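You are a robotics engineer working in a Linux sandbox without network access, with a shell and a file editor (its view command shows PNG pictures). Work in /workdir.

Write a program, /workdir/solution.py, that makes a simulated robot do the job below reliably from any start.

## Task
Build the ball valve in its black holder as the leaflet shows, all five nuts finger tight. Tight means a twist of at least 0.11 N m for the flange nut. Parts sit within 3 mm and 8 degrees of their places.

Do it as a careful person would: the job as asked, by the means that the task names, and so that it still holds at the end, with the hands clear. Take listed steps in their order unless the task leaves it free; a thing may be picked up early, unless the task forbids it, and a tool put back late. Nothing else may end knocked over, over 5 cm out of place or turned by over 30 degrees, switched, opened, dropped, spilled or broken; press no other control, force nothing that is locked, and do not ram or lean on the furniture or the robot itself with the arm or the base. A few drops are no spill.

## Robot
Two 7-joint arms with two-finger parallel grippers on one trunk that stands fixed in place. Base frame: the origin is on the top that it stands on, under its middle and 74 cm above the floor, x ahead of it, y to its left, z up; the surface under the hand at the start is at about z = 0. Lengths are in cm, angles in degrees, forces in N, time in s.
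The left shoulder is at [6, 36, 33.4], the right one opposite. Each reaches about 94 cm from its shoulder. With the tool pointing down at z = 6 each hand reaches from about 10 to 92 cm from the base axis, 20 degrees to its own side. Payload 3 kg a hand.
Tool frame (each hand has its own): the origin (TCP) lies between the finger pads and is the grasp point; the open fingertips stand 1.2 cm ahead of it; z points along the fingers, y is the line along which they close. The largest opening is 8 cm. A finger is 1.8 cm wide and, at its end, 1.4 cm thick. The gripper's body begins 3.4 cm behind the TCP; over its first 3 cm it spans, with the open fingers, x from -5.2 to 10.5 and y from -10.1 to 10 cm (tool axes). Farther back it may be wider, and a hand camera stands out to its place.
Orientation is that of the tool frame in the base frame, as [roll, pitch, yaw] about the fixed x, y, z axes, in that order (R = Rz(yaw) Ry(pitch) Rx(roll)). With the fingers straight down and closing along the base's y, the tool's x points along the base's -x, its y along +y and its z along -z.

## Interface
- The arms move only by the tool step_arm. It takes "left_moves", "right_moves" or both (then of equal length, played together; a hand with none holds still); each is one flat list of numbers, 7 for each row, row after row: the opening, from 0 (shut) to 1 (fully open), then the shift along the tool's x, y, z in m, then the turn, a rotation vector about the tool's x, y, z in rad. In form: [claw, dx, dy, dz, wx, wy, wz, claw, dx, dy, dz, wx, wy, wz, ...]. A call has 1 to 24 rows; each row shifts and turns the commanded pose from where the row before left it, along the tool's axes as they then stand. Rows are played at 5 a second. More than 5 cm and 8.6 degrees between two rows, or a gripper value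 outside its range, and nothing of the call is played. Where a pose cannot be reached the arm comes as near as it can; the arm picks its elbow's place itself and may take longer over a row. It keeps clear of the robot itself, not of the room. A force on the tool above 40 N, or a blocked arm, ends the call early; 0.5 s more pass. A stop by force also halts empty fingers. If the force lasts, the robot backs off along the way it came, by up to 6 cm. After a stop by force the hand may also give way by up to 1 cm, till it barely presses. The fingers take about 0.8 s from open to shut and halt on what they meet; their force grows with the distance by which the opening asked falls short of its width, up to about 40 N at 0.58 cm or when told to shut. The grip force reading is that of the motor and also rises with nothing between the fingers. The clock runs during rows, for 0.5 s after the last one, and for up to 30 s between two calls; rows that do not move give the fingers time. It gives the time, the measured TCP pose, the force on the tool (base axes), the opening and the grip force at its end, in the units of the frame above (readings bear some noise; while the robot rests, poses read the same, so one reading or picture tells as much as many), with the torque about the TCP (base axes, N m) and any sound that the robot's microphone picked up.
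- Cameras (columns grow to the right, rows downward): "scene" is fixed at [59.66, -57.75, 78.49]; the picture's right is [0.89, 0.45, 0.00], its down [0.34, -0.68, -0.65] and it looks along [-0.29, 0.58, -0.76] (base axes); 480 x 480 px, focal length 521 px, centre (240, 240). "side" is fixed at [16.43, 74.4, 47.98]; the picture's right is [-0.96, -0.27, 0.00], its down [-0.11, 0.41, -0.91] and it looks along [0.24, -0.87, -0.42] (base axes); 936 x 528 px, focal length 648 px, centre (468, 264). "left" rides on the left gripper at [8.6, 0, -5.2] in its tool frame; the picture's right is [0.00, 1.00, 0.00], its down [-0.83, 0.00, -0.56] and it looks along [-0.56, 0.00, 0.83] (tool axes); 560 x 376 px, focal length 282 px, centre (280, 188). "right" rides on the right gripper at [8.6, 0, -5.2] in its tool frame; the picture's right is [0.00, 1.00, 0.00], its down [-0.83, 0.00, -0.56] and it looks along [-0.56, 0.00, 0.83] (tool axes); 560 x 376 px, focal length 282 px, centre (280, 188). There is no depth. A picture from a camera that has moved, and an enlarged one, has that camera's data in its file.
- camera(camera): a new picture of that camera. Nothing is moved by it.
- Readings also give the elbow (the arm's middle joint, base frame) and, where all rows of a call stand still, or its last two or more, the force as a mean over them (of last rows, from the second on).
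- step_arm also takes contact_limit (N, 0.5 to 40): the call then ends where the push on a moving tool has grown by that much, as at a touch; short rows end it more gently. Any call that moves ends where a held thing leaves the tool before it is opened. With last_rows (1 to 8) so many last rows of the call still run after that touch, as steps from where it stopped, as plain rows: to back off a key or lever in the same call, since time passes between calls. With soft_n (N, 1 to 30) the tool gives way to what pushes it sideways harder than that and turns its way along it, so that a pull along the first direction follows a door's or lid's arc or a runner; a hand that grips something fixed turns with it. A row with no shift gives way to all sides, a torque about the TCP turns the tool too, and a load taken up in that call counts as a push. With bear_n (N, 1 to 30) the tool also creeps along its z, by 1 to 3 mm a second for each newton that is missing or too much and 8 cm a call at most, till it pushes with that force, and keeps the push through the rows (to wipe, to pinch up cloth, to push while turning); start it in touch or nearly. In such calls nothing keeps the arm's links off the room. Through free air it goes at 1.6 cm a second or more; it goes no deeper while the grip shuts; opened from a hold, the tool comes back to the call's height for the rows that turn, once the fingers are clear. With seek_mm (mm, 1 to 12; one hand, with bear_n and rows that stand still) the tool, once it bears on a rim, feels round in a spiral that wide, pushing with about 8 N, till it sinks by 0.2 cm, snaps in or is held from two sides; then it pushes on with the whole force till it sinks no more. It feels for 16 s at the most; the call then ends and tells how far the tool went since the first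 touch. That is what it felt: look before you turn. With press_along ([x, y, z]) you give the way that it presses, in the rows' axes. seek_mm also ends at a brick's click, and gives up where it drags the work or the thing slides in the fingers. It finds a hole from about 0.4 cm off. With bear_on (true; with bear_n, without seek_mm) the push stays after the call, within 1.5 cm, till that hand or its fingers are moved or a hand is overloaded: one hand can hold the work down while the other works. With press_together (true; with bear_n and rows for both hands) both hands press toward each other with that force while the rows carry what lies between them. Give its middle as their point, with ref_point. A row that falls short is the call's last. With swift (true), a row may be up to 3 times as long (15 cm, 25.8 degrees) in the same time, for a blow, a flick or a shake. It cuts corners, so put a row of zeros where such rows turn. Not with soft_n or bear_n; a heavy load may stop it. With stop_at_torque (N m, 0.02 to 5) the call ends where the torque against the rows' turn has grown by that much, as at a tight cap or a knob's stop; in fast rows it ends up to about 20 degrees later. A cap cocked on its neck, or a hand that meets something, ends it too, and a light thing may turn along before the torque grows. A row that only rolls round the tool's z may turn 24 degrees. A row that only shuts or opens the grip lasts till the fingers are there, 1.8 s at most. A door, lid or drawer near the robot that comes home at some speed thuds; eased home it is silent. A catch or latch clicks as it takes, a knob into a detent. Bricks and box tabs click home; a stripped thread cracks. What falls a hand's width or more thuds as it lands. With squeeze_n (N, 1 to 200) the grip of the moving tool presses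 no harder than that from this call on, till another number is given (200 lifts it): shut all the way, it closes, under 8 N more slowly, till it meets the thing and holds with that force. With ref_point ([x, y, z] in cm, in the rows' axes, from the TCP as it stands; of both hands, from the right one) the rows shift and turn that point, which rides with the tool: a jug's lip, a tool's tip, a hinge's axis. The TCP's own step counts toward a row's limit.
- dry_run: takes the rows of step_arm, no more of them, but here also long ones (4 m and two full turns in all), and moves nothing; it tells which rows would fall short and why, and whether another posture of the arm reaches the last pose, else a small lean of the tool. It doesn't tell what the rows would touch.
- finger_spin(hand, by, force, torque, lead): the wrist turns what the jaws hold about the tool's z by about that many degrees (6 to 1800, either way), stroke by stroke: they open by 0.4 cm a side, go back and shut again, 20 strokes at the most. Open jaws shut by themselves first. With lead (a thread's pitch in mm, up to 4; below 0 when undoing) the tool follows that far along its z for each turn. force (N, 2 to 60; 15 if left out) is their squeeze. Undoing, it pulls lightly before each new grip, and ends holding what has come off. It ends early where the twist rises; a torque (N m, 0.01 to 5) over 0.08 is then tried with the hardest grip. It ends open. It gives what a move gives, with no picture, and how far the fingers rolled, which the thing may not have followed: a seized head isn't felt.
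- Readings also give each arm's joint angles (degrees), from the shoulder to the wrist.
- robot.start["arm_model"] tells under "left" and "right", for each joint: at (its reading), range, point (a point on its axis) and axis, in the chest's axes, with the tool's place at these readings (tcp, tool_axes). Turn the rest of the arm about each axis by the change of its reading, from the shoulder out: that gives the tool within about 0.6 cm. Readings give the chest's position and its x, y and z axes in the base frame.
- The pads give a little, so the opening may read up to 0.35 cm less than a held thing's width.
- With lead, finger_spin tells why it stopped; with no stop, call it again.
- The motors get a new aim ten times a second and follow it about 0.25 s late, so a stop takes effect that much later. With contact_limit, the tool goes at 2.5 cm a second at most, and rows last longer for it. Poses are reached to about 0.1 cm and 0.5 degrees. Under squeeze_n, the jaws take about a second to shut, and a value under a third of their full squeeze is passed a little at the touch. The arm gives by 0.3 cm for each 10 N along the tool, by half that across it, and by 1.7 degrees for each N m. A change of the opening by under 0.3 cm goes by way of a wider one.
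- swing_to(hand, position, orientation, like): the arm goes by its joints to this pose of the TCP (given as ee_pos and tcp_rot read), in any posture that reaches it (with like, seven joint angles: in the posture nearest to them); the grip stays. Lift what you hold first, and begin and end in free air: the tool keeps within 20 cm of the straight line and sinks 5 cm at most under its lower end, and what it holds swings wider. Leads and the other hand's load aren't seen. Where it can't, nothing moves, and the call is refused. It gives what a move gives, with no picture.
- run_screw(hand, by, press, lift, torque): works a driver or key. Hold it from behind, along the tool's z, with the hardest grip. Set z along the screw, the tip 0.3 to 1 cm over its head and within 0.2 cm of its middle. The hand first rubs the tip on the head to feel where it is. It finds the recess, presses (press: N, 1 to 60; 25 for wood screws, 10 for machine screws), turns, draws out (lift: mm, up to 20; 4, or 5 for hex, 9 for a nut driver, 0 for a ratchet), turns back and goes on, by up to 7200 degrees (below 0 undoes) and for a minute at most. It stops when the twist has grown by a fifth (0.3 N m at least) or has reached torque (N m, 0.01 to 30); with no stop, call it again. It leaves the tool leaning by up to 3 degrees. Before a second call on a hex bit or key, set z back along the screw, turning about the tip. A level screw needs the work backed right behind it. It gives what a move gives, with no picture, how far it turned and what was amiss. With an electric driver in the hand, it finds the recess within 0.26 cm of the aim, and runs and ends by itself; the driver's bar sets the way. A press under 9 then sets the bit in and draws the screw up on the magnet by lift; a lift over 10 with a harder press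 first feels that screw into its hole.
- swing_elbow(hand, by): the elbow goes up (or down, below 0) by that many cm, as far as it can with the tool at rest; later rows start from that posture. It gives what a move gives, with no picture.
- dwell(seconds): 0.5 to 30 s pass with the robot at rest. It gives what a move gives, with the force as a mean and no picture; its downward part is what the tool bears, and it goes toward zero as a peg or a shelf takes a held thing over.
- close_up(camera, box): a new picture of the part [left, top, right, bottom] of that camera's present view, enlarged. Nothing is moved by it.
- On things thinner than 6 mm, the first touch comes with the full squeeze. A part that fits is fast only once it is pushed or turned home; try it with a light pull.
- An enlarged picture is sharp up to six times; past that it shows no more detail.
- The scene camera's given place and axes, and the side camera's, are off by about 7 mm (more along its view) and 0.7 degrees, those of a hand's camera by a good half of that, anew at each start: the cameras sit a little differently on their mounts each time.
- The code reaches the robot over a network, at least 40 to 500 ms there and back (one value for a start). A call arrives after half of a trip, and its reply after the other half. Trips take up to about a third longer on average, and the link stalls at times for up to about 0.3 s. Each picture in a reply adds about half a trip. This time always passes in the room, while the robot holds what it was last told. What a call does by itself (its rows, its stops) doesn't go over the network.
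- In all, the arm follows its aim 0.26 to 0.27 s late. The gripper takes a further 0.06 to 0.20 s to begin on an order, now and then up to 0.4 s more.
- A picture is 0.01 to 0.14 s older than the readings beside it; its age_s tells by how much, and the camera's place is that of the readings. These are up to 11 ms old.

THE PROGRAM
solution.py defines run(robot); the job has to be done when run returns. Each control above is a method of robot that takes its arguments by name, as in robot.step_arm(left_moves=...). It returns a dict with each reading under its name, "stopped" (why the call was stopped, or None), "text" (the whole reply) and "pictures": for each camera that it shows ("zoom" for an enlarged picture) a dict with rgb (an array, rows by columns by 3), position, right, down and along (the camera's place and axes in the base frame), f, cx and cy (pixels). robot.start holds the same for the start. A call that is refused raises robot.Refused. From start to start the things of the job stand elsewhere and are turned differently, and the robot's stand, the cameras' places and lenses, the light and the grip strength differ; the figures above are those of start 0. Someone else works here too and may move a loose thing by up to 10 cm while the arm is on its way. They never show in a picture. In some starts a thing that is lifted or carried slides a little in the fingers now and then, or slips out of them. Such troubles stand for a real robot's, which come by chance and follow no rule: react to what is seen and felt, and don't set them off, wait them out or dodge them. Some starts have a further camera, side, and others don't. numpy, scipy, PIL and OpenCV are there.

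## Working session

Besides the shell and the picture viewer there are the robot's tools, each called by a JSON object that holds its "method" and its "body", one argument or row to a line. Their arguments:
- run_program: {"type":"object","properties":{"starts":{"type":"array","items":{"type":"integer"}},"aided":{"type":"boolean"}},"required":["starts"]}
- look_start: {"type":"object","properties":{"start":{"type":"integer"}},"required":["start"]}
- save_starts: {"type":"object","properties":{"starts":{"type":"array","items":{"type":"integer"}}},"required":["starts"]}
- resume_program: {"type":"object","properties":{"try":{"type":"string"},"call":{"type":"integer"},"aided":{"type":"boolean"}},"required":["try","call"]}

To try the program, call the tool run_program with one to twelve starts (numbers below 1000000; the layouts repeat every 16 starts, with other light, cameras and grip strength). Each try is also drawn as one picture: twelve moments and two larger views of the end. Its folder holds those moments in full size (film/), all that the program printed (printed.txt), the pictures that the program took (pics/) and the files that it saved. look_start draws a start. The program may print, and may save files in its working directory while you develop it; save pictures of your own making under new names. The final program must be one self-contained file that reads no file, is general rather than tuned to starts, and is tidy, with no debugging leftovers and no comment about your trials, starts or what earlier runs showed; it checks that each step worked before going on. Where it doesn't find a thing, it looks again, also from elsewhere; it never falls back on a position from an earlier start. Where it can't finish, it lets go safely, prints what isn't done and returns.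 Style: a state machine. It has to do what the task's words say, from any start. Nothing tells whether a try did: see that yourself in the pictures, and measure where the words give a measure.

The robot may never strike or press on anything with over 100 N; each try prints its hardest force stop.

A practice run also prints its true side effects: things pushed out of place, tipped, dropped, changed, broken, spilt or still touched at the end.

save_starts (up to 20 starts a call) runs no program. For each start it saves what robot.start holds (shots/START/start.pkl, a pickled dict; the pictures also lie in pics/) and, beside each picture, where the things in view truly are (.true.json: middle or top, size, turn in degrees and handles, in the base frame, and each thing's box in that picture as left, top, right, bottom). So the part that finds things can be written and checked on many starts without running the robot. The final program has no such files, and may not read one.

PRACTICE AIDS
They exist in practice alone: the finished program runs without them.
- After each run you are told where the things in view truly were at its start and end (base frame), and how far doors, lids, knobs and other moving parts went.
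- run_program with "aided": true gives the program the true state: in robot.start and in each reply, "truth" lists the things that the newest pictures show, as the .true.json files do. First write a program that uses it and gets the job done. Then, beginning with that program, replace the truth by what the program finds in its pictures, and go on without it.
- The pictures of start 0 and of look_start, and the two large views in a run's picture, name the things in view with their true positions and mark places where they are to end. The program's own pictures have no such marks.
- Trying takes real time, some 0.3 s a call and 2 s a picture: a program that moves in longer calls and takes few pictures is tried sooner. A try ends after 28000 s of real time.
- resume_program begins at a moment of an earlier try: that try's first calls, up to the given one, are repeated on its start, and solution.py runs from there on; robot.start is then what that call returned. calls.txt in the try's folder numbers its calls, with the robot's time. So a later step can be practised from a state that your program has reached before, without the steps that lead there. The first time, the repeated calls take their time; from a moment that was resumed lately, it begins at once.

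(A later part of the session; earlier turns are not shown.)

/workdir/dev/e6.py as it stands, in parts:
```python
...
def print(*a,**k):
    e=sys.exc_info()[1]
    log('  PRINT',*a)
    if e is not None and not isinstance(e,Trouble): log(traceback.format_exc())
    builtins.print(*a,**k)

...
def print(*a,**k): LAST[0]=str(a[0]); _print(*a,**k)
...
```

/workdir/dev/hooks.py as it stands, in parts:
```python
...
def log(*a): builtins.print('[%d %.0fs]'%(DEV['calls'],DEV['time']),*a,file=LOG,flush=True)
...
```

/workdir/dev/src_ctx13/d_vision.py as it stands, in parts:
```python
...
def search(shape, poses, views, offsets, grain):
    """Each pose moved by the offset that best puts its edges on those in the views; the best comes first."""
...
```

{"method": "run_program", "body": {
  "starts": [97,111,99,103,107,101,109,106],
  "aided": true
}}

```text
start 97: the program ran to its end; ended at 1935 s after 999 calls; force stops 0; side effects: none; picture: runs/031_start97/film.png
truly, at the start (base frame, cm): valve seat middle [29.5, 27.5, 2.7], turned -90.0 degrees; valve seat middle [29.5, 34.0, 2.7], turned -90.0 degrees; valve ball middle [31.7, 46.7, 6.6], turned -8.0 degrees; thrust washer middle [37.0, 27.5, 1.8], turned -90.0 degrees; bonnet gasket middle [40.5, 37.6, 1.8], turned -92.0 degrees; valve bonnet middle [24.0, -24.9, 2.3], turned -178.0 degrees; packing ring middle [39.9, -1.0, 1.0], turned -6.0 degrees; gland bush middle [42.7, -5.4, 1.4], turned -178.0 degrees; valve lever middle [43.7, -17.3, 2.1], turned -96.0 degrees; steel washer middle [44.8, 29.5, 0.9], turned -88.0 degrees; flange nut middle [20.7, 17.2, 0.6], turned -172.0 degrees; flange nut middle [50.5, -25.4, 0.6], turned 171.0 degrees; flange nut middle [34.5, -15.8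, 1.4], turned 73.0 degrees; flange nut middle [17.0, -29.0, 0.6], turned -19.0 degrees; flange nut middle [49.0, -3.1, 0.8], turned 177.0 degrees; leaflet middle [59.6, 20.9, 13.3], turned -89.0 degrees
truly, at the end (base frame, cm): valve seat middle [36.0, 12.9, 4.0], turned -90.0 degrees; valve seat middle [36.0, 9.0, 4.0], turned -90.0 degrees; valve ball middle [36.0, 10.9, 7.4], turned -92.0 degrees; thrust washer middle [36.0, 10.9, 6.1], turned -133.0 degrees; bonnet gasket middle [35.9, 11.0, 6.4], turned -90.0 degrees; valve bonnet middle [36.0, 10.9, 8.1], turned -90.0 degrees; packing ring middle [36.0, 10.9, 8.8], turned -56.0 degrees; gland bush middle [36.0, 10.9, 9.9], turned -147.0 degrees; valve lever middle [36.2, 5.9, 11.0], turned -87.0 degrees; steel washer middle [36.0, 10.8, 11.7], turned -102.0 degrees; flange nut middle [34.1, 14.5, 8.0], turned 168.0 degrees; flange nut middle [34.1, 7.5, 8.0], turned -133.0 degrees; flange nut middle [37.9, 7.5, 8.0], turned 48.0 degrees; flange nut middle [36.0, 10.8, 12.4], turned -97.0 degrees; flange nut middle [37.9, 14.5, 8.0], turned 168.0 degrees
nut: it cannot be reached
nut: it had to be pushed clear
The valve is built.
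left: 0 sim 1935 cpu 189

start 111: the program ran to its end; ended at 3849 s after 1793 calls; force stops 0; side effects: none; picture: runs/031_start111/film.png
truly, at the start (base frame, cm): valve seat middle [15.6, -2.1, 2.7], turned -45.0 degrees; valve seat middle [11.0, 2.5, 2.7], turned -45.0 degrees; valve ball middle [2.1, -14.9, 5.8], turned -33.0 degrees; thrust washer middle [20.9, 3.2, 1.8], turned -45.0 degrees; bonnet gasket middle [12.8, 16.6, 1.5], turned -48.0 degrees; valve bonnet middle [16.8, -13.9, 1.6], turned 68.0 degrees; packing ring middle [28.2, -22.7, 0.4], turned 170.0 degrees; gland bush middle [40.7, -15.9, 0.6], turned -154.0 degrees; valve lever middle [52.3, -23.6, 1.3], turned -42.0 degrees; steel washer middle [21.3, 9.2, 0.9], turned -34.0 degrees; flange nut middle [56.4, -47.6, 0.6], turned 121.0 degrees; flange nut middle [49.9, -34.9, 1.4], turned 51.0 degrees; flange nut middle [41.6, -47.2, 0.6], turned -110.0 degrees; flange nut middle [43.3, -22.6, 1.4], turned -26.0 degrees; flange nut middle [29.6, -36.6, 0.6], turned 79.0 degrees; leaflet middle [52.0, 4.3, 13.3], turned -45.0 degrees
truly, at the end (base frame, cm): valve seat middle [30.5, -7.8, 4.0], turned -45.0 degrees; valve seat middle [33.2, -10.6, 4.0], turned -45.0 degrees; valve ball middle [31.9, -9.2, 7.4], turned 135.0 degrees; thrust washer middle [31.9, -9.2, 6.1], turned -59.0 degrees; bonnet gasket middle [31.8, -9.2, 6.4], turned -45.0 degrees; valve bonnet middle [31.9, -9.2, 8.1], turned 135.0 degrees; packing ring middle [31.9, -9.2, 8.8], turned -175.0 degrees; gland bush middle [31.9, -9.2, 9.9], turned -175.0 degrees; valve lever middle [35.4, -12.7, 10.6], turned -45.0 degrees; steel washer middle [31.9, -9.2, 13.0], turned -101.0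 degrees; flange nut middle [28.0, -8.1, 8.0], turned 153.0 degrees; flange nut middle [49.9, -34.9, 1.4], turned 51.0 degrees; flange nut middle [30.7, -5.4, 8.0], turned -86.0 degrees; flange nut middle [35.6, -10.4, 8.0], turned -26.0 degrees; flange nut middle [32.9, -13.0, 8.0], turned -90.0 degrees
ball: it cannot be reached
ball: it had to be pushed clear
ball: its place cannot be reached
steel washer: it is not in its place
steel washer: no steel washer is to be seen
steel washer: no steel washer is to be seen
left: 2 sim 3849 cpu 478

start 99: the program ran to its end; ended at 1836 s after 996 calls; force stops 1, the hardest at 40 N; side effects: none; picture: runs/031_start99/film.png
truly, at the start (base frame, cm): valve seat middle [24.5, 22.5, 2.7], turned -90.0 degrees; valve seat middle [24.5, 29.0, 2.7], turned -90.0 degrees; valve ball middle [17.5, 13.0, 5.8], turned -48.0 degrees; thrust washer middle [32.0, 22.5, 1.8], turned -90.0 degrees; bonnet gasket middle [33.5, 33.8, 1.7], turned -90.0 degrees; valve bonnet middle [20.6, -34.1, 2.2], turned -71.0 degrees; packing ring middle [30.3, -21.5, 1.2], turned -95.0 degrees; gland bush middle [35.2, -8.9, 1.4], turned 21.0 degrees; valve lever middle [36.0, -18.9, 1.7], turned -79.0 degrees; steel washer middle [38.8, 24.2, 0.9], turned -92.0 degrees; flange nut middle [8.0, 8.5, 0.6], turned -54.0 degrees; flange nut middle [45.7, -36.6, 0.6], turned -68.0 degrees; flange nut middle [17.7, -24.9, 0.8], turned -96.0 degrees; flange nut middle [50.3, -20.3, 0.6], turned -21.0 degrees; flange nut middle [29.0, -40.6, 0.6], turned -18.0 degrees; leaflet middle [58.1, 4.7, 13.3], turned -89.0 degrees
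truly, at the end (base frame, cm): valve seat middle [31.0, 7.9, 4.0], turned -91.0 degrees; valve seat middle [31.0, 4.1, 4.0], turned -91.0 degrees; valve ball middle [31.0, 5.9, 7.4], turned -93.0 degrees; thrust washer middle [31.0, 5.9, 6.1], turned -131.0 degrees; bonnet gasket middle [30.9, 6.0, 6.4], turned 89.0 degrees; valve bonnet middle [31.0, 5.9, 8.1], turned -90.0 degrees; packing ring middle [31.0, 5.9, 8.8], turned -32.0 degrees; gland bush middle [31.0, 5.9, 9.9], turned 58.0 degrees; valve lever middle [31.1, 0.9, 11.0], turned -89.0 degrees; steel washer middle [31.1, 5.8, 11.7], turned -136.0 degrees; flange nut middle [29.1, 9.5, 8.0], turned -131.0 degrees; flange nut middle [32.9, 9.5, 8.0], turned -11.0 degrees; flange nut middle [29.1, 2.5, 8.0], turned -134.0 degrees; flange nut middle [31.0, 5.8, 12.4], turned 22.0 degrees; flange nut middle [32.9, 2.5, 8.0], turned -130.0 degrees
steel washer: it cannot be reached
The valve is built.
left: 0 sim 1836 cpu 171

start 103: the program ran to its end; ended at 1730 s after 887 calls; force stops 2, the hardest at 40 N; side effects: none; picture: runs/031_start103/film.png
truly, at the start (base frame, cm): valve seat middle [24.5, 22.5, 2.7], turned -90.0 degrees; valve seat middle [24.5, 29.0, 2.7], turned -90.0 degrees; valve ball middle [10.6, 22.7, 5.8], turned 83.0 degrees; thrust washer middle [32.0, 22.5, 1.8], turned -90.0 degrees; bonnet gasket middle [37.6, 35.7, 1.5], turned -88.0 degrees; valve bonnet middle [10.7, 9.8, 1.6], turned 27.0 degrees; packing ring middle [46.0, -26.5, 0.4], turned 80.0 degrees; gland bush middle [41.3, -36.1, 0.6], turned 121.0 degrees; valve lever middle [40.0, -18.4, 1.9], turned -89.0 degrees; steel washer middle [31.9, 26.7, 0.9], turned -95.0 degrees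; flange nut middle [21.2, -19.8, 1.4], turned -167.0 degrees; flange nut middle [42.3, 1.6, 0.6], turned 3.0 degrees; flange nut middle [21.7, 7.5, 0.6], turned -117.0 degrees; flange nut middle [50.1, -25.2, 0.6], turned 134.0 degrees; flange nut middle [21.7, 1.5, 0.6], turned 100.0 degrees; leaflet middle [57.6, 3.2, 13.3], turned -95.0 degrees
truly, at the end (base frame, cm): valve seat middle [31.0, 7.9, 4.0], turned -90.0 degrees; valve seat middle [31.1, 4.1, 4.0], turned -90.0 degrees; valve ball middle [31.1, 5.9, 7.4], turned 90.0 degrees; thrust washer middle [31.0, 6.0, 6.1], turned -62.0 degrees; bonnet gasket middle [31.1, 5.9, 6.4], turned -90.0 degrees; valve bonnet middle [31.1, 5.9, 8.1], turned -90.0 degrees; packing ring middle [31.1, 5.9, 8.8], turned 129.0 degrees; gland bush middle [31.1, 5.9, 9.9], turned -128.0 degrees; valve lever middle [31.1, 0.9, 10.5], turned -90.0 degrees; steel washer middle [31.1, 5.8, 11.8], turned -66.0 degrees; flange nut middle [32.9, 9.5, 8.0], turned -131.0 degrees; flange nut middle [29.1, 9.5, 8.0], turned -11.0 degrees; flange nut middle [29.1, 2.5, 8.0], turned -13.0 degrees; flange nut middle [57.0, -20.7, 0.6], turned 131.0 degrees; flange nut middle [32.9, 2.5, 8.0], turned 47.0 degrees; leaflet middle [57.6, 3.2, 13.3], turned -95.0 degrees
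nut: it has moved
nut: it cannot be reached
nut: it cannot be reached
nut: it cannot be reached
nut: it cannot be reached
nut: it cannot be reached
nut: it cannot be reached
left: 1 sim 1730 cpu 180

start 107: the program ran to its end; ended at 2324 s after 1151 calls; force stops 2, the hardest at 40 N; side effects: none; picture: runs/031_start107/film.png
truly, at the start (base frame, cm): valve seat middle [29.5, 22.5, 2.7], turned -90.0 degrees; valve seat middle [29.5, 29.0, 2.7], turned -90.0 degrees; valve ball middle [56.6, 31.8, 1.2], turned 83.0 degrees; thrust washer middle [37.0, 22.5, 1.8], turned -90.0 degrees; bonnet gasket middle [37.8, 35.8, 1.5], turned -94.0 degrees; valve bonnet middle [25.4, -11.7, 2.4], turned -35.0 degrees; packing ring middle [24.4, -3.1, 0.4], turned -80.0 degrees; gland bush middle [41.8, -8.3, 1.4], turned 149.0 degrees; valve lever middle [43.4, -22.9, 2.1], turned -94.0 degrees; steel washer middle [41.7, 26.7, 0.9], turned -95.0 degrees; flange nut middle [51.2, -28.5, 0.6], turned 58.0 degrees; flange nut middle [34.7, -19.5, 1.4], turned -98.0 degrees; flange nut middle [24.7, 12.0, 0.6], turned 175.0 degrees; flange nut middle [35.8, -28.2, 1.4], turned -22.0 degrees; flange nut middle [19.4, -26.6, 0.6], turned 115.0 degrees; leaflet middle [60.6, -3.2, 13.3], turned -93.0 degrees
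truly, at the end (base frame, cm): valve seat middle [36.0, 7.9, 4.0], turned -90.0 degrees; valve seat middle [36.0, 4.1, 4.0], turned -90.0 degrees; valve ball middle [36.1, 6.0, 7.4], turned 88.0 degrees; thrust washer middle [36.0, 6.0, 6.1], turned -103.0 degrees; bonnet gasket middle [36.1, 6.0, 6.4], turned 90.0 degrees; valve bonnet middle [36.1, 6.0, 8.1], turned -90.0 degrees; packing ring middle [36.1, 6.0, 8.8], turned -111.0 degrees; gland bush middle [36.1, 6.0, 9.9], turned -174.0 degrees; valve lever middle [36.2, 1.0, 11.0], turned -89.0 degrees; steel washer middle [36.1, 6.0, 11.7], turned -139.0 degrees; flange nut middle [34.1, 2.5, 8.0], turned 104.0 degrees; flange nut middle [37.9, 2.5, 8.0], turned -14.0 degrees; flange nut middle [36.1, 5.9, 12.4], turned -37.0 degrees; flange nut middle [34.1, 9.5, 8.0], turned -134.0 degrees; flange nut middle [37.9, 9.5, 8.0], turned -74.0 degrees
gasket: the grip missed
nut: it slipped out
steel washer: the grip missed
The valve is built.
left: 0 sim 2324 cpu 353

start 101: the program ran to its end; ended at 3263 s after 1481 calls; force stops 0; side effects: none; picture: runs/031_start101/film.png
truly, at the start (base frame, cm): valve seat middle [29.5, 27.5, 2.7], turned -90.0 degrees; valve seat middle [29.5, 34.0, 2.7], turned -90.0 degrees; valve ball middle [29.4, 45.9, 6.6], turned -176.0 degrees; thrust washer middle [37.0, 27.5, 1.8], turned -90.0 degrees; bonnet gasket middle [40.5, 37.3, 1.8], turned -65.0 degrees; valve bonnet middle [22.0, 19.5, 2.0], turned 75.0 degrees; packing ring middle [44.6, 3.0, 0.4], turned 111.0 degrees; gland bush middle [21.6, -19.6, 0.6], turned -174.0 degrees; valve lever middle [33.4, -18.5, 1.3], turned -63.0 degrees; steel washer middle [43.2, 29.2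, 0.9], turned -97.0 degrees; flange nut middle [36.2, -0.2, 0.8], turned -3.0 degrees; flange nut middle [52.7, -13.1, 0.6], turned -124.0 degrees; flange nut middle [27.7, -7.1, 1.4], turned 33.0 degrees; flange nut middle [26.5, 8.1, 0.6], turned -134.0 degrees; flange nut middle [49.3, -14.4, 0.8], turned 168.0 degrees; leaflet middle [59.4, 12.4, 13.3], turned -91.0 degrees
truly, at the end (base frame, cm): valve seat middle [36.0, 12.9, 4.0], turned -90.0 degrees; valve seat middle [36.0, 9.0, 4.0], turned -90.0 degrees; valve ball middle [36.0, 10.9, 7.4], turned 90.0 degrees; thrust washer middle [36.0, 11.0, 6.1], turned -98.0 degrees; bonnet gasket middle [36.0, 11.0, 6.4], turned -90.0 degrees; valve bonnet middle [36.0, 11.0, 8.1], turned 90.0 degrees; packing ring middle [36.0, 10.9, 8.8], turned 126.0 degrees; gland bush middle [36.0, 10.9, 9.9], turned -144.0 degrees; valve lever middle [36.0, 6.0, 10.6], turned -90.0 degrees; steel washer middle [35.9, 11.0, 13.0], turned -118.0 degrees; flange nut middle [37.9, 7.5, 8.0], turned 168.0 degrees; flange nut middle [37.9, 14.5, 8.0], turned -128.0 degrees; flange nut middle [34.1, 7.5, 8.0], turned 46.0 degrees; flange nut middle [34.1, 14.5, 8.0], turned 168.0 degrees; flange nut middle [49.3, -14.4, 0.8], turned 168.0 degrees
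lever: it slipped out
steel washer: it cannot be reached
steel washer: it is not in its place
steel washer: no steel washer is to be seen
steel washer: no steel washer is to be seen
left: 2 sim 3262 cpu 451

start 109: the program ran to its end; ended at 1885 s after 1016 calls; force stops 0; side effects: none; picture: runs/031_start109/film.png
truly, at the start (base frame, cm): valve seat middle [29.5, -2.5, 2.7], turned -90.0 degrees; valve seat middle [29.5, 4.0, 2.7], turned -90.0 degrees; valve ball middle [18.5, -9.8, 5.8], turned -124.0 degrees; thrust washer middle [37.0, -2.5, 1.8], turned -90.0 degrees; bonnet gasket middle [38.6, 10.1, 1.6], turned -64.0 degrees; valve bonnet middle [32.0, -39.3, 2.4], turned -70.0 degrees; packing ring middle [15.1, -56.3, 0.4], turned -28.0 degrees; gland bush middle [22.7, -27.0, 0.6], turned -44.0 degrees; valve lever middle [40.2, -47.0, 1.3], turned -92.0 degrees; steel washer middle [41.0, -1.1, 0.9], turned -87.0 degrees; flange nut middle [29.5, -58.1, 1.0], turned -19.0 degrees; flange nut middle [16.5, -18.0, 0.6], turned 93.0 degrees; flange nut middle [41.0, -67.1, 0.6], turned -100.0 degrees; flange nut middle [48.3, -11.6, 0.6], turned 139.0 degrees; flange nut middle [26.4, -12.4, 0.6], turned -155.0 degrees; ball valve housing middle [36.0, -19.0, 5.0], turned -90.0 degrees
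truly, at the end (base frame, cm): valve seat middle [36.0, -17.1, 4.0], turned -90.0 degrees; valve seat middle [36.0, -20.9, 4.0], turned -90.0 degrees; valve ball middle [36.0, -19.1, 7.4], turned -93.0 degrees; thrust washer middle [36.0, -19.1, 6.1], turned -119.0 degrees; bonnet gasket middle [36.0, -19.0, 6.4], turned -90.0 degrees; valve bonnet middle [36.0, -19.0, 8.1], turned -90.0 degrees; packing ring middle [36.0, -19.0, 8.8], turned 3.0 degrees; gland bush middle [36.0, -19.1, 9.9], turned -30.0 degrees; valve lever middle [36.1, -24.1, 11.0], turned -89.0 degrees; steel washer middle [36.0, -19.1, 11.7], turned -110.0 degrees; flange nut middle [36.0, -19.1, 12.4], turned -100.0 degrees; flange nut middle [37.9, -15.5, 8.0], turned 108.0 degrees; flange nut middle [34.1, -15.5, 8.0], turned -73.0 degrees; flange nut middle [34.1, -22.5, 8.0], turned 44.0 degrees; flange nut middle [37.9, -22.5, 8.0], turned 167.0 degrees
gasket: it slipped out
The valve is built.
left: 0 sim 1885 cpu 218

start 106: the program ran to its end; ended at 1872 s after 1017 calls; force stops 1, the hardest at 40 N; side effects: none; picture: runs/031_start106/film.png
truly, at the start (base frame, cm): valve seat middle [24.5, 12.5, 2.7], turned -90.0 degrees; valve seat middle [24.5, 19.0, 2.7], turned -90.0 degrees; valve ball middle [5.0, 20.6, 5.8], turned 126.0 degrees; thrust washer middle [32.0, 12.5, 1.8], turned -90.0 degrees; bonnet gasket middle [34.7, 26.3, 1.5], turned -112.0 degrees; valve bonnet middle [12.4, -2.5, 1.6], turned 159.0 degrees; packing ring middle [14.9, -12.1, 0.4], turned 9.0 degrees; gland bush middle [44.0, -37.7, 0.6], turned -93.0 degrees; valve lever middle [30.2, -32.9, 1.3], turned -99.0 degrees; steel washer middle [38.9, 16.0, 0.9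], turned -85.0 degrees; flange nut middle [42.8, 2.4, 0.6], turned -39.0 degrees; flange nut middle [14.9, -17.1, 0.6], turned 113.0 degrees; flange nut middle [28.9, -47.1, 0.6], turned 35.0 degrees; flange nut middle [49.7, -33.1, 0.6], turned -63.0 degrees; flange nut middle [19.1, -10.9, 0.6], turned -132.0 degrees; leaflet middle [59.6, -9.0, 13.3], turned -90.0 degrees
truly, at the end (base frame, cm): valve seat middle [31.0, -2.1, 4.0], turned -90.0 degrees; valve seat middle [31.1, -5.9, 4.0], turned -90.0 degrees; valve ball middle [31.0, -4.1, 7.4], turned 86.0 degrees; thrust washer middle [31.1, -4.1, 6.1], turned -80.0 degrees; bonnet gasket middle [31.0, -4.0, 6.4], turned -90.0 degrees; valve bonnet middle [31.0, -4.1, 8.1], turned 90.0 degrees; packing ring middle [31.0, -4.1, 8.8], turned 56.0 degrees; gland bush middle [31.0, -4.1, 9.9], turned -14.0 degrees; valve lever middle [31.1, -9.1, 11.0], turned -89.0 degrees; steel washer middle [31.0, -4.2, 11.7], turned -125.0 degrees; flange nut middle [32.9, -7.5, 8.0], turned -132.0 degrees; flange nut middle [32.9, -0.5, 8.0], turned 111.0 degrees; flange nut middle [29.1, -7.5, 8.0], turned 109.0 degrees; flange nut middle [31.0, -4.2, 12.4], turned -100.0 degrees; flange nut middle [29.1, -0.5, 8.0], turned -132.0 degrees
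gasket: the grip missed
bonnet: it has moved
The valve is built.
left: 0 sim 1872 cpu 169
```

```bash
cd /workdir; for r in 111 101; do echo "== $r"; grep -v "head pan" runs/031_start$r/log.txt | awk '/FIND steel washer/{f=1} f' | cut -c1-230 | head -42; done
```

```text
== 111
[913 1948s] FIND steel washer cpu 155 real 1701 rss 329
[919 1961s]   examine steel washer True [194, 195] [-20.42   5.53   0.9 ] yaw 84.5 tilt 0.0 {'steel ': 1.04} | steel  [-20.4   5.6   0.9] y10 t0
[919 1961s] PICK steel washer cpu 157 real 1712 rss 329
[922 1968s]   approach 5 #0 right cost 2.2 lean 0 yaw 174 lift 0.13 w 2.15
[926 1973s]    ! step_arm ['touch']
[928 1976s]   shut -> 2.08 G 24 [0.2, -1.0, 3.5]
[928 1976s]   gripped 2.08 refit [ 0.01  0.02 -0.01] err [-0.06  0.02 -0.21] F [0.2, -1.0, 3.5]
[931 1978s]   held v197 same [0.05 0.   1.24] open 2.08 | [0.  0.1 1.2]
[931 1978s] CARRY steel washer cpu 157 real 1722 rss 329
[935 1984s]   held v198 same [0.05 0.   1.24] open 2.08 | [0.  0.  1.2]
[935 1984s] INSERT steel washer cpu 158 real 1728 rss 329
[936 1984s]   stem [199] top [ 0.03  0.08 13.15] yaw -0.0 | ball [0.1 0.1 7.4] y179 t1
[939 1991s]    ! step_arm ['touch']
[939 1991s]   in h 1.15 off [-0.04  0.02] F [-0.1, 1.0, 0.6] T [-0.01, 0.0, 0.04]
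[940 1992s] CHECK steel washer cpu 158 real 1738 rss 329
[944 1996s]   stem [200, 201] top [ 0.06  0.15 13.15] yaw -0.0 | ball [0.1 0.1 7.4] y179 t1
[944 1996s]   placed [200, 201] [-0.11  0.12 12.18] yaw 0.0 tilt 2.3 h 0.48 merit 0.46 | steel  [ 0.1  0.1 13. ] y-56 t37
[947 2001s]   stem [200, 201, 202] top [ 0.05  0.15 13.15] yaw -0.0 | ball [0.1 0.1 7.4] y179 t1
[947 2001s]   placed [200, 201, 202] [-0.05  0.11 12.98] yaw 0.0 tilt 1.5 h 1.28 merit 0.46 | steel  [ 0.1  0.1 13. ] y-56 t37
[949 2004s]   stem [200, 201, 202, 203] top [ 0.06  0.14 13.15] yaw -0.0 | ball [0.1 0.1 7.4] y179 t1
[949 2004s]   placed [200, 201, 202, 203] [-0.04  0.11 13.  ] yaw 0.1 tilt 3.4 h 1.30 merit 0.52 | steel  [ 0.1  0.1 13. ] y-56 t37
[951 2013s]   stem [200, 201, 202, 203, 204] top [ 0.07  0.14 13.16] yaw -0.0 | ball [0.1 0.1 7.4] y179 t1
[951 2013s]   placed [200, 201, 202, 203, 204] [-0.03  0.1  12.96] yaw 0.0 tilt 1.8 h 1.26 merit 0.46 | steel  [ 0.1  0.1 13. ] y-56 t37
[961 2034s]   survey 145 nut0.94(31,-6) nut0.75(-16,1) nut0.73(-13,-11) nut0.76(-13,11)
[971 2055s]   PRINT steel washer: it is not in its place
[971 2055s] RECOVER steel washer cpu 207 real 1823 rss 329
[971 2055s] FIND steel washer cpu 207 real 1823 rss 329
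[975 2090s]   examine steel washer False [212, 213] [-16.49   1.01   1.41] yaw 72.6 tilt 6.8 {'nut': 0.77, 'steel ': 0.52} | 
[979 2096s]   examine steel washer False [214, 215] [-16.58   7.91   1.2 ] yaw 45.0 tilt 0.0 {'steel ': 0.51} | 
[1011 2164s] REFUSED swing_to right [ -9.5 -11.3  37. ] it found no way there; nothing moved
[1019 2180s]   survey 960 nut1.03(31,-6) nut0.73(13,11) nut1.47(8,-1)
[1031 2241s]   examine steel washer False [235, 236] [34.68 -5.88  1.2 ] yaw 45.0 tilt 0.0 {'steel ': 0.53} | 
[1037 2252s]   examine steel washer False [237, 238, 239] [31.   -5.4   1.41] yaw 67.1 tilt 0.0 {'nut': 1.15} | nut [31.  -5.4  1.4] y95 t0
[1044 2275s] REFUSED swing_to right [-11.2  -0.5  33. ] it found no way there; nothing moved
[1056 2301s] REFUSED swing_to left [-16.2 -13.3  33. ] it found no way there; nothing moved
[1058 2307s]   examine steel washer False [240, 241] [-37.69 -20.5    1.2 ] yaw 45.0 tilt 0.0 {'steel ': 0.12} | 
[1064 2326s]   examine steel washer False [242, 243] [18.97  8.59  1.2 ] yaw 45.0 tilt 0.0 {'steel ': 0.42} | 
[1067 2333s] REFUSED swing_to right [15.2 12.7 33. ] it found no way there; nothing moved
[1069 2339s] REFUSED swing_to right [15.2 12.7 33. ] it found no way there; nothing moved
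[1071 2342s]   examine steel washer False [244, 245] [-23.82 -12.53   1.2 ] yaw 45.0 tilt 0.0 {'steel ': 0.35} | 
[1078 2355s]   examine steel washer False [246, 247] [-38.07  11.04   1.2 ] yaw 45.0 tilt 0.0 {'steel ': 0.36} | 
[1078 2355s] REFUSED swing_to left [ 6.  55.  69.7] it found no way there; nothing moved
== 101
[786 1731s] FIND steel washer cpu 152 real 1587 rss 307
[791 1741s]   examine steel washer True [189, 190] [-18.16   7.23   0.86] yaw -130.0 tilt 0.0 {'steel ': 1.06} | steel  [-18.2   7.2   0.9] y-7 t0
[791 1741s] PICK steel washer cpu 154 real 1595 rss 307
[791 1741s]   approach 0 None
[791 1741s]   approach 0 None
[791 1741s]   approach 0 None
[791 1741s]   approach 0 None
[791 1741s]   approach 0 None
[791 1741s]   approach 0 None
[791 1741s]   PRINT steel washer: it cannot be reached
[791 1741s] RECOVER steel washer cpu 156 real 1600 rss 307
[791 1741s] FIND steel washer cpu 156 real 1600 rss 307
[795 1750s]   examine steel washer True [191, 192] [-18.15   7.25   0.89] yaw -170.0 tilt 0.0 {'steel ': 1.04} | steel  [-18.2   7.2   0.9] y-7 t0
[795 1750s] PICK steel washer cpu 157 real 1605 rss 307
[795 1750s]   approach 0 None
[795 1750s]   approach 0 None
[795 1750s]   approach 0 None
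[795 1750s]   approach 0 None
[798 1758s]   approach 3 #0 left cost 2.9 lean 4 yaw -50 lift 0.20 w 2.15
[802 1764s]    ! step_arm ['touch']
[804 1766s]   shut -> 2.09 G 24 [0.0, 1.2, 3.2]
[804 1766s]   gripped 2.09 refit [-0.02 -0.03 -0.05] err [ 0.02 -0.03 -0.19] F [0.0, 1.2, 3.2]
[807 1769s]   held v194 same [-0.09  0.    1.29] open 2.09 | [0.  0.  1.2]
[807 1769s] CARRY steel washer cpu 159 real 1617 rss 307
[811 1776s]   held v195 same [-0.09  0.    1.29] open 2.09 | [0.1 0.  1.2]
[811 1776s] INSERT steel washer cpu 160 real 1623 rss 307
[812 1776s]   stem [196] top [ 0.08 -0.04 13.15] yaw 0.0 | ball [ 0.1 -0.   7.4] y179 t1
[815 1783s]    ! step_arm ['touch']
[815 1783s]   in h 1.12 off [-0.06  0.01] F [1.0, 0.3, 0.8] T [-0.01, 0.01, -0.03]
[816 1785s] CHECK steel washer cpu 160 real 1633 rss 307
[820 1788s]   stem [197, 198] top [ 0.01 -0.08 13.15] yaw 0.0 | ball [ 0.1 -0.   7.4] y179 t1
[820 1788s]   placed [197, 198] [ 0.07 -0.02 12.77] yaw 0.2 tilt 2.5 h 1.07 merit 0.79 | steel  [-0.  -0.1 13. ] y-28 t48
[823 1794s]   stem [197, 198, 199] top [ 0.02 -0.07 13.15] yaw 0.0 | ball [ 0.1 -0.   7.4] y179 t1
[823 1794s]   placed [197, 198, 199] [ 0.04 -0.05 12.91] yaw -12.7 tilt 49.5 h 1.21 merit 0.92 | steel  [-0.  -0.1 13. ] y-28 t48
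[825 1798s]   stem [197, 198, 199, 200] top [ 0.01 -0.08 13.16] yaw 0.0 | ball [ 0.1 -0.   7.4] y179 t1
[825 1798s]   placed [197, 198, 199, 200] [ 0.04 -0.05 12.91] yaw -12.4 tilt 49.2 h 1.21 merit 0.89 | steel  [-0.  -0.1 13. ] y-28 t48
[827 1803s]   stem [197, 198, 199, 200, 201] top [ 0.02 -0.08 13.15] yaw 0.0 | ball [ 0.1 -0.   7.4] y179 t1
[827 1803s]   placed [197, 198, 199, 200, 201] [-0.01 -0.07 12.92] yaw 0.2 tilt 3.2 h 1.22 merit 0.47 | steel  [-0.  -0.1 13. ] y-28 t48
[831 1810s]   survey 145 nut0.86(25,13) nut0.72(13,11) nut0.71(8,-1) nut0.71(-16,1) nut0.71(13,-11)
[839 1826s]   PRINT steel washer: it is not in its place
[839 1826s] RECOVER steel washer cpu 207 real 1722 rss 307
[839 1826s] FIND steel washer cpu 207 real 1722 rss 307
```

```bash
cd /workdir; grep -v "head pan" runs/031_start103/log.txt | awk '/TICK_OFF steel washer/{f=1} f' | cut -c1-230 | head -40; ls runs/031_start103 | grep ck08 | tr '\n' ' '
```

```text
[837 1648s] TICK_OFF steel washer cpu 142 real 1623 rss 304
[837 1648s] FIND nut cpu 143 real 1623 rss 304
[842 1656s]   examine nut True [201, 202] [31.18 19.13  0.6 ] yaw -166.2 tilt 0.0 {'nut': 1.2} | nut [31.2 19.1  0.6] y-136 t0
[842 1656s] PICK nut cpu 145 real 1631 rss 304
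[845 1663s]   approach 6 #0 right cost 1.0 lean 0 yaw 44 lift 0.00 w 1.30
[846 1663s]   PRINT nut: it has moved
[846 1663s] RECOVER nut cpu 146 real 1635 rss 304
[846 1663s] FIND nut cpu 146 real 1635 rss 304
[851 1671s]   examine nut False [204, 205] [31.18 19.13  0.6 ] yaw 90.0 tilt 0.0 {'nut': 0.14} | 
[857 1681s]   survey 145 nut1.09(27,26)
[861 1687s]   examine nut True [209, 210] [26.67 26.04  0.58] yaw -167.3 tilt 0.0 {'nut': 1.23} | nut [26.7 26.   0.6] y-139 t0
[861 1687s] PICK nut cpu 151 real 1659 rss 304
[861 1687s]   approach 0 None
[861 1687s]   approach 0 None
[861 1687s]   approach 0 None
[861 1687s]   approach 0 None
[861 1687s]   approach 0 None
[861 1687s]   approach 0 None
[861 1687s]   PRINT nut: it cannot be reached
[861 1687s] RECOVER nut cpu 152 real 1661 rss 304
[861 1687s] FIND nut cpu 152 real 1661 rss 304
[865 1694s]   examine nut True [211, 212] [26.65 26.04  0.58] yaw 129.1 tilt 0.0 {'nut': 1.2} | nut [26.7 26.   0.6] y-139 t0
[865 1694s] PICK nut cpu 155 real 1670 rss 304
[865 1694s]   approach 0 None
[865 1694s]   approach 0 None
[865 1694s]   approach 0 None
[865 1694s]   approach 0 None
[865 1694s]   approach 0 None
[865 1694s]   approach 0 None
[865 1694s] PUSH nut cpu 156 real 1672 rss 304
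[865 1694s]   approach 0 None
[865 1694s]   PRINT nut: it cannot be reached
[865 1694s] RECOVER nut cpu 159 real 1675 rss 321
[865 1694s] FIND nut cpu 159 real 1675 rss 321
[869 1703s]   examine nut True [213, 214] [26.65 26.05  0.59] yaw 74.2 tilt 0.0 {'nut': 1.23} | nut [26.7 26.   0.6] y-139 t0
[869 1703s] PICK nut cpu 161 real 1682 rss 321
[869 1703s]   approach 0 None
[869 1703s]   approach 0 None
[869 1703s]   approach 0 None
[869 1703s]   approach 0 None
ck0806_find.pkl ck0812_pick.pkl ck0824_carry.pkl ck0828_insert.pkl ck0833_check.pkl ck0837_find.pkl ck0842_pick.pkl ck0846_find.pkl ck0861_find.pkl ck0861_pick.pkl ck0865_find.pkl ck0865_pick.pkl ck0865_push.pkl ck0869_find.pkl ck0869_pick.pkl ck0869_push.pkl ck0873_find.pkl ck0873_pick.pkl ck0873_push.pkl ck0877_find.pkl ck0877_pick.pkl ck0877_push.pkl ck0881_pick.pkl ck0881_push.pkl 
```

```bash
cd /workdir; for r in runs/02[2359]_start* runs/031_start* runs/030_start*; do python3 - "$r" <<'E'
import sys,re
r=sys.argv[1]
try: L=[l.rstrip() for l in open(r+'/log.txt') if 'head pan' not in l or 'stopped' in l]
except Exception: sys.exit()
for kind in ('steel washer',):
  for i,l in enumerate(L):
    if 'INSERT '+kind in l:
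        held=[x for x in L[max(0,i-3):i] if 'held v' in x]
        ap=[x for x in L[max(0,i-14):i] if 'approach' in x and '#' in x]
        out=[]
        for x in L[i+1:i+40]:
            if ' in h ' in x: out.append(re.search(r'in h \S+ off \[.*?\]',x).group(0))
            elif 'touch' in x: out.append('touch')
            elif 'placed' in x: out.append('=> '+x.split('|')[-1].strip()); break
        print(r[5:],re.sub(r'.*(lean \d+).*(lift \S+).*',r'\1 \2',ap[-1]) if ap else '',re.sub(r'.*(same|MOVED)','',held[-1]) if held else '',' '.join(dict.fromkeys(out)))
E
done | cut -c1-200
```

```text
022_start18 lean 0 lift 0.16  [0.   0.   1.27] open 2.08 | [-0.1  0.   1.2] in h 0.08 off [-0.09 -0.  ] => steel  [ 0.1 -0.  11.8] y-9 t7
022_start21 lean 3 lift 0.32  [-0.12  0.    1.36] open 2.07 | [0.  0.1 1.2] in h 0.12 off [ 0.11 -0.07] => steel  [ 0.1  0.  11.8] y-16 t7
022_start22 lean 2 lift 0.27  [0.03 0.   1.26] open 2.11 | [0.  0.  1.2] in h 0.16 off [-0.01  0.05] => steel  [ 0.   0.1 11.8] y-35 t7
022_start26 lean 1 lift 0.28  [0.01 0.   1.22] open 2.07 | [ 0.  -0.   1.1] in h 0.20 off [-0.12 -0.07] => steel  [ 0.1 -0.  11.8] y-39 t7
022_start27 lean 0 lift 0.15  [-0.04  0.    1.27] open 2.11 | [0.  0.  1.2] in h 0.14 off [-0.07  0.01] => steel  [ 0.   0.1 11.8] y-55 t6
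022_start29 lean 0 lift 0.14  [0.02 0.   1.26] open 2.08 | [0.  0.  1.2] in h 0.01 off [-0.02 -0.02] => steel  [ 0.  -0.  11.8] y-24 t7
023_start32 lean 0 lift 0.00  [0.04 0.   0.88] open 2.11 | [-0.  -0.   0.8] in h 0.53 off [0.02 0.01] => steel  [ 0.1  0.  11.8] y-25 t7
023_start36 lean 0 lift 0.00  [0.06 0.   0.93] open 2.09 | [0.1 0.  0.9] in h 0.39 off [ 0.05 -0.02] => steel  [ 0.1 -0.1 11.8] y-44 t7
023_start40 lean 0 lift 0.15  [-0.03  0.    1.27] open 2.10 | [-0.1 -0.   1.1] in h 0.35 off [ 0.   -0.02] => steel  [ 0.1 -0.  11.8] y-63 t7
023_start41 lean 0 lift 0.21  [0.03 0.   1.27] open 2.11 | [0.1 0.  1.2] in h 0.10 off [-0.   -0.03] => steel  [ 0.2 -0.  11.8] y-13 t7
023_start44 lean 0 lift 0.15  [-0.03  0.    1.21] open 2.08 | [ 0.1 -0.1  1.1] in h 0.18 off [-0.06 -0.03] => steel  [ 0.1 -0.1 11.8] y-35 t7
023_start46 lean 0 lift 0.13  [0.05 0.   1.22] open 2.06 | [0.1 0.  1.2] touch in h 0.70 off [ 0.02 -0.1 ] => steel  [ 0.3  0.1 11.8] y-29 t7
023_start46 lean 0 lift 0.13  [ 0.04 -0.01  1.14] open 2.06 | [ 0.1 -0.1  1.2] in h 0.70 off [ 0.02 -0.1 ] => steel  [ 0.3  0.1 11.8] y-29 t7
025_start49 lean 0 lift 0.14  [0.04 0.   1.28] open 2.05 | [0.  0.1 1.1] in h 0.24 off [ 0.01 -0.09] => steel  [ 0.3  0.  11.8] y-41 t7
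025_start51 lean 0 lift 0.17  [-0.    0.    1.33] open 2.06 | [-0.1  0.   1.3] in h 0.13 off [0.03 0.06] => steel  [ 0.1  0.1 11.8] y-45 t7
025_start53 lean 8 lift 0.28  [0.2  0.   1.24] open 2.06 | [0.3 0.  1.3] in h 0.19 off [-0.02  0.08] => steel  [ 0.2  0.  11.8] y-99 t7
025_start58 lean 0 lift 0.16  [-0.02  0.    1.23] open 2.11 | [-0.  -0.   1.2] in h 0.21 off [-0.06 -0.04] => steel  [ 0.3  0.  11.8] y-8 t7
025_start59 lean 0 lift 0.15  [-0.12  0.    1.29] open 2.08 | [-0.1  0.1  1.1] in h 0.08 off [ 0.04 -0.02] => steel  [ 0.1 -0.  11.8] y-53 t7
029_start65 lean 0 lift 0.15  [0.01 0.   1.27] open 2.12 | [0.  0.  1.1] in h 0.05 off [ 0.08 -0.02] => steel  [ 0.2  0.1 11.8] y-50 t7
029_start66 lean 0 lift 0.16  [-0.04  0.    1.25] open 2.09 | [-0.1  0.   1.1] touch in h 0.19 off [-0.   -0.06] => steel  [ 0.   0.1 11.8] y-15 t7
029_start69 lean 0 lift 0.14  [0.01 0.   1.19] open 2.06 | [-0.  -0.   1.1] in h 0.09 off [ 0.09 -0.01] => steel  [ 0.2  0.1 11.8] y-56 t7
029_start70 lean 0 lift 0.18  [-0.03  0.    1.3 ] open 2.11 | [-0.1  0.1  1.2] touch in h 1.11 off [0.09 0.03] => steel  [ 0.2  0.  11.8] y-36 t7
029_start70 lean 0 lift 0.18  [-0.03  0.    1.27] open 2.11 | [-0.1 -0.   1.2] touch in h 1.11 off [0.09 0.03] => steel  [ 0.2  0.  11.8] y-36 t7
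029_start71 lean 0 lift 0.14  [0.03 0.   1.18] open 2.08 | [0.  0.  1.1] in h 0.14 off [-0.06 -0.03] => steel  [ 0.1  0.1 11.8] y-29 t7
029_start74 lean 0 lift 0.16  [-0.1   0.    1.22] open 2.15 | [-0.1 -0.   1.2] touch in h 0.82 off [-0.03 -0.03] => steel  [ 0.1  0.  11.8] y-38 t7
029_start74 lean 0 lift 0.16  [-0.1  -0.02  1.09] open 2.15 | [-0.1  0.   1.1] in h 0.82 off [-0.03 -0.03] => steel  [ 0.1  0.  11.8] y-38 t7
029_start77 lean 0 lift 0.13  [0.06 0.   1.16] open 2.11 | [ 0.1 -0.   1.2] in h 0.45 off [0.05 0.03] => steel  [ 0.2 -0.  11.8] y-27 t7
029_start79 lean 0 lift 0.15  [-0.    0.    1.25] open 2.10 | [ 0.  -0.   1.1] in h 0.10 off [ 0.06 -0.05] => steel  [ 0.2  0.  11.8] y-28 t7
031_start101 lean 4 lift 0.20  [-0.09  0.    1.29] open 2.09 | [0.1 0.  1.2] touch in h 1.12 off [-0.06  0.01] => steel  [-0.  -0.1 13. ] y-28 t48
031_start103 lean 0 lift 0.13  [-0.05  0.    1.3 ] open 2.10 | [ 0.1 -0.   1.2] in h 0.18 off [-0.02 -0.09] => steel  [ 0.2  0.1 11.8] y23 t7
031_start106 lean 0 lift 0.17  [0.03 0.   1.14] open 2.08 | [-0.   0.   1.2] touch in h 0.26 off [-0.04 -0.04] => steel  [ 0.2  0.  11.8] y-39 t7
031_start107 lean 0 lift 0.14  [0.02 0.   1.22] open 2.08 | [-0.   0.   1.1] touch in h 0.41 off [0.03 0.03] => steel  [ 0.1  0.1 11.8] y-52 t7
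031_start107 lean 0 lift 0.14  [0.02 0.02 1.19] open 2.08 | [-0.   0.   1.2] in h 0.41 off [0.03 0.03] => steel  [ 0.1  0.1 11.8] y-52 t7
031_start109 lean 0 lift 0.19  [-0.02  0.    1.28] open 2.09 | [0.1 0.  1.2] in h 0.10 off [ 0.01 -0.06] => steel  [ 0.1 -0.  11.8] y-26 t7
031_start111 lean 0 lift 0.13  [0.05 0.   1.24] open 2.08 | [0.  0.  1.2] touch in h 1.15 off [-0.04  0.02] => steel  [ 0.1  0.1 13. ] y-56 t37
031_start97 lean 0 lift 0.16  [0.03 0.   1.2 ] open 2.08 | [0.  0.  1.2] touch in h 0.23 off [ 0.04 -0.04] => steel  [ 0.3 -0.1 11.8] y-14 t7
031_start99 lean 0 lift 0.17  [-0.    0.    1.23] open 2.05 | [ 0.  -0.   1.1] in h 0.19 off [-0.06 -0.01] => steel  [ 0.2  0.  11.8] y-41 t7
030_start80 lean 0 lift 0.16  [-0.03  0.    1.25] open 2.06 | in h 0.29 off [ 0.01 -0.04] => 
030_start84 lean 0 lift 0.14  [0.05 0.   1.16] open 2.09 | [ 0.  -0.   1.3] in h 0.26 off [-0.06 -0.06] => steel  [ 0.2 -0.1 11.8] y-38 t7
030_start88 lean 0 lift 0.17  [0.1  0.   1.29] open 2.10 | [0.1 0.  1.3] in h 0.10 off [ 0.08 -0.18] => steel  [ 0.2  0.  11.8] y-66 t8
030_start89 lean 0 lift 0.15  [0.06 0.   1.23] open 2.08 | [ 0.  -0.   1.2] in h 0.30 off [ 0.01 -0.06] => steel  [ 0.1  0.1 11.8] y23 t6
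030_start92 lean 0 lift 0.15  [0.03 0.   1.23] open 2.13 | [-0.   0.   1.1] in h 0.07 off [-0.11 -0.12] => steel  [ 0.2  0.  11.8] y-25 t7
```

```bash
cd /workdir; export OMP_NUM_THREADS=1; python3 dev/show.py 031_start111 4 1 198 199 200 201 202 203 204 197 >/dev/null; cp v/a.png v/b.png; python3 dev/show.py 031_start101 4 1 194 195 196 197 198 199 200 201 > /dev/null; cat dev/show.py
```

```text
exec(open('/workdir/dev/vis.py').read())
# show.py RUN cols scale ids...
run=sys.argv[1]; cols=int(sys.argv[2]); k=float(sys.argv[3]); ims=[]
for i in sys.argv[4:]:
    v=lv(run,int(i)); im=cv2.resize(v.rgb[::-1,::-1],None,fx=k,fy=k,interpolation=cv2.INTER_AREA); cv2.putText(im,i,(4,14),0,.5,(255,255,0),1); ims.append(im)
tile('v/a.png',ims,cols)
```

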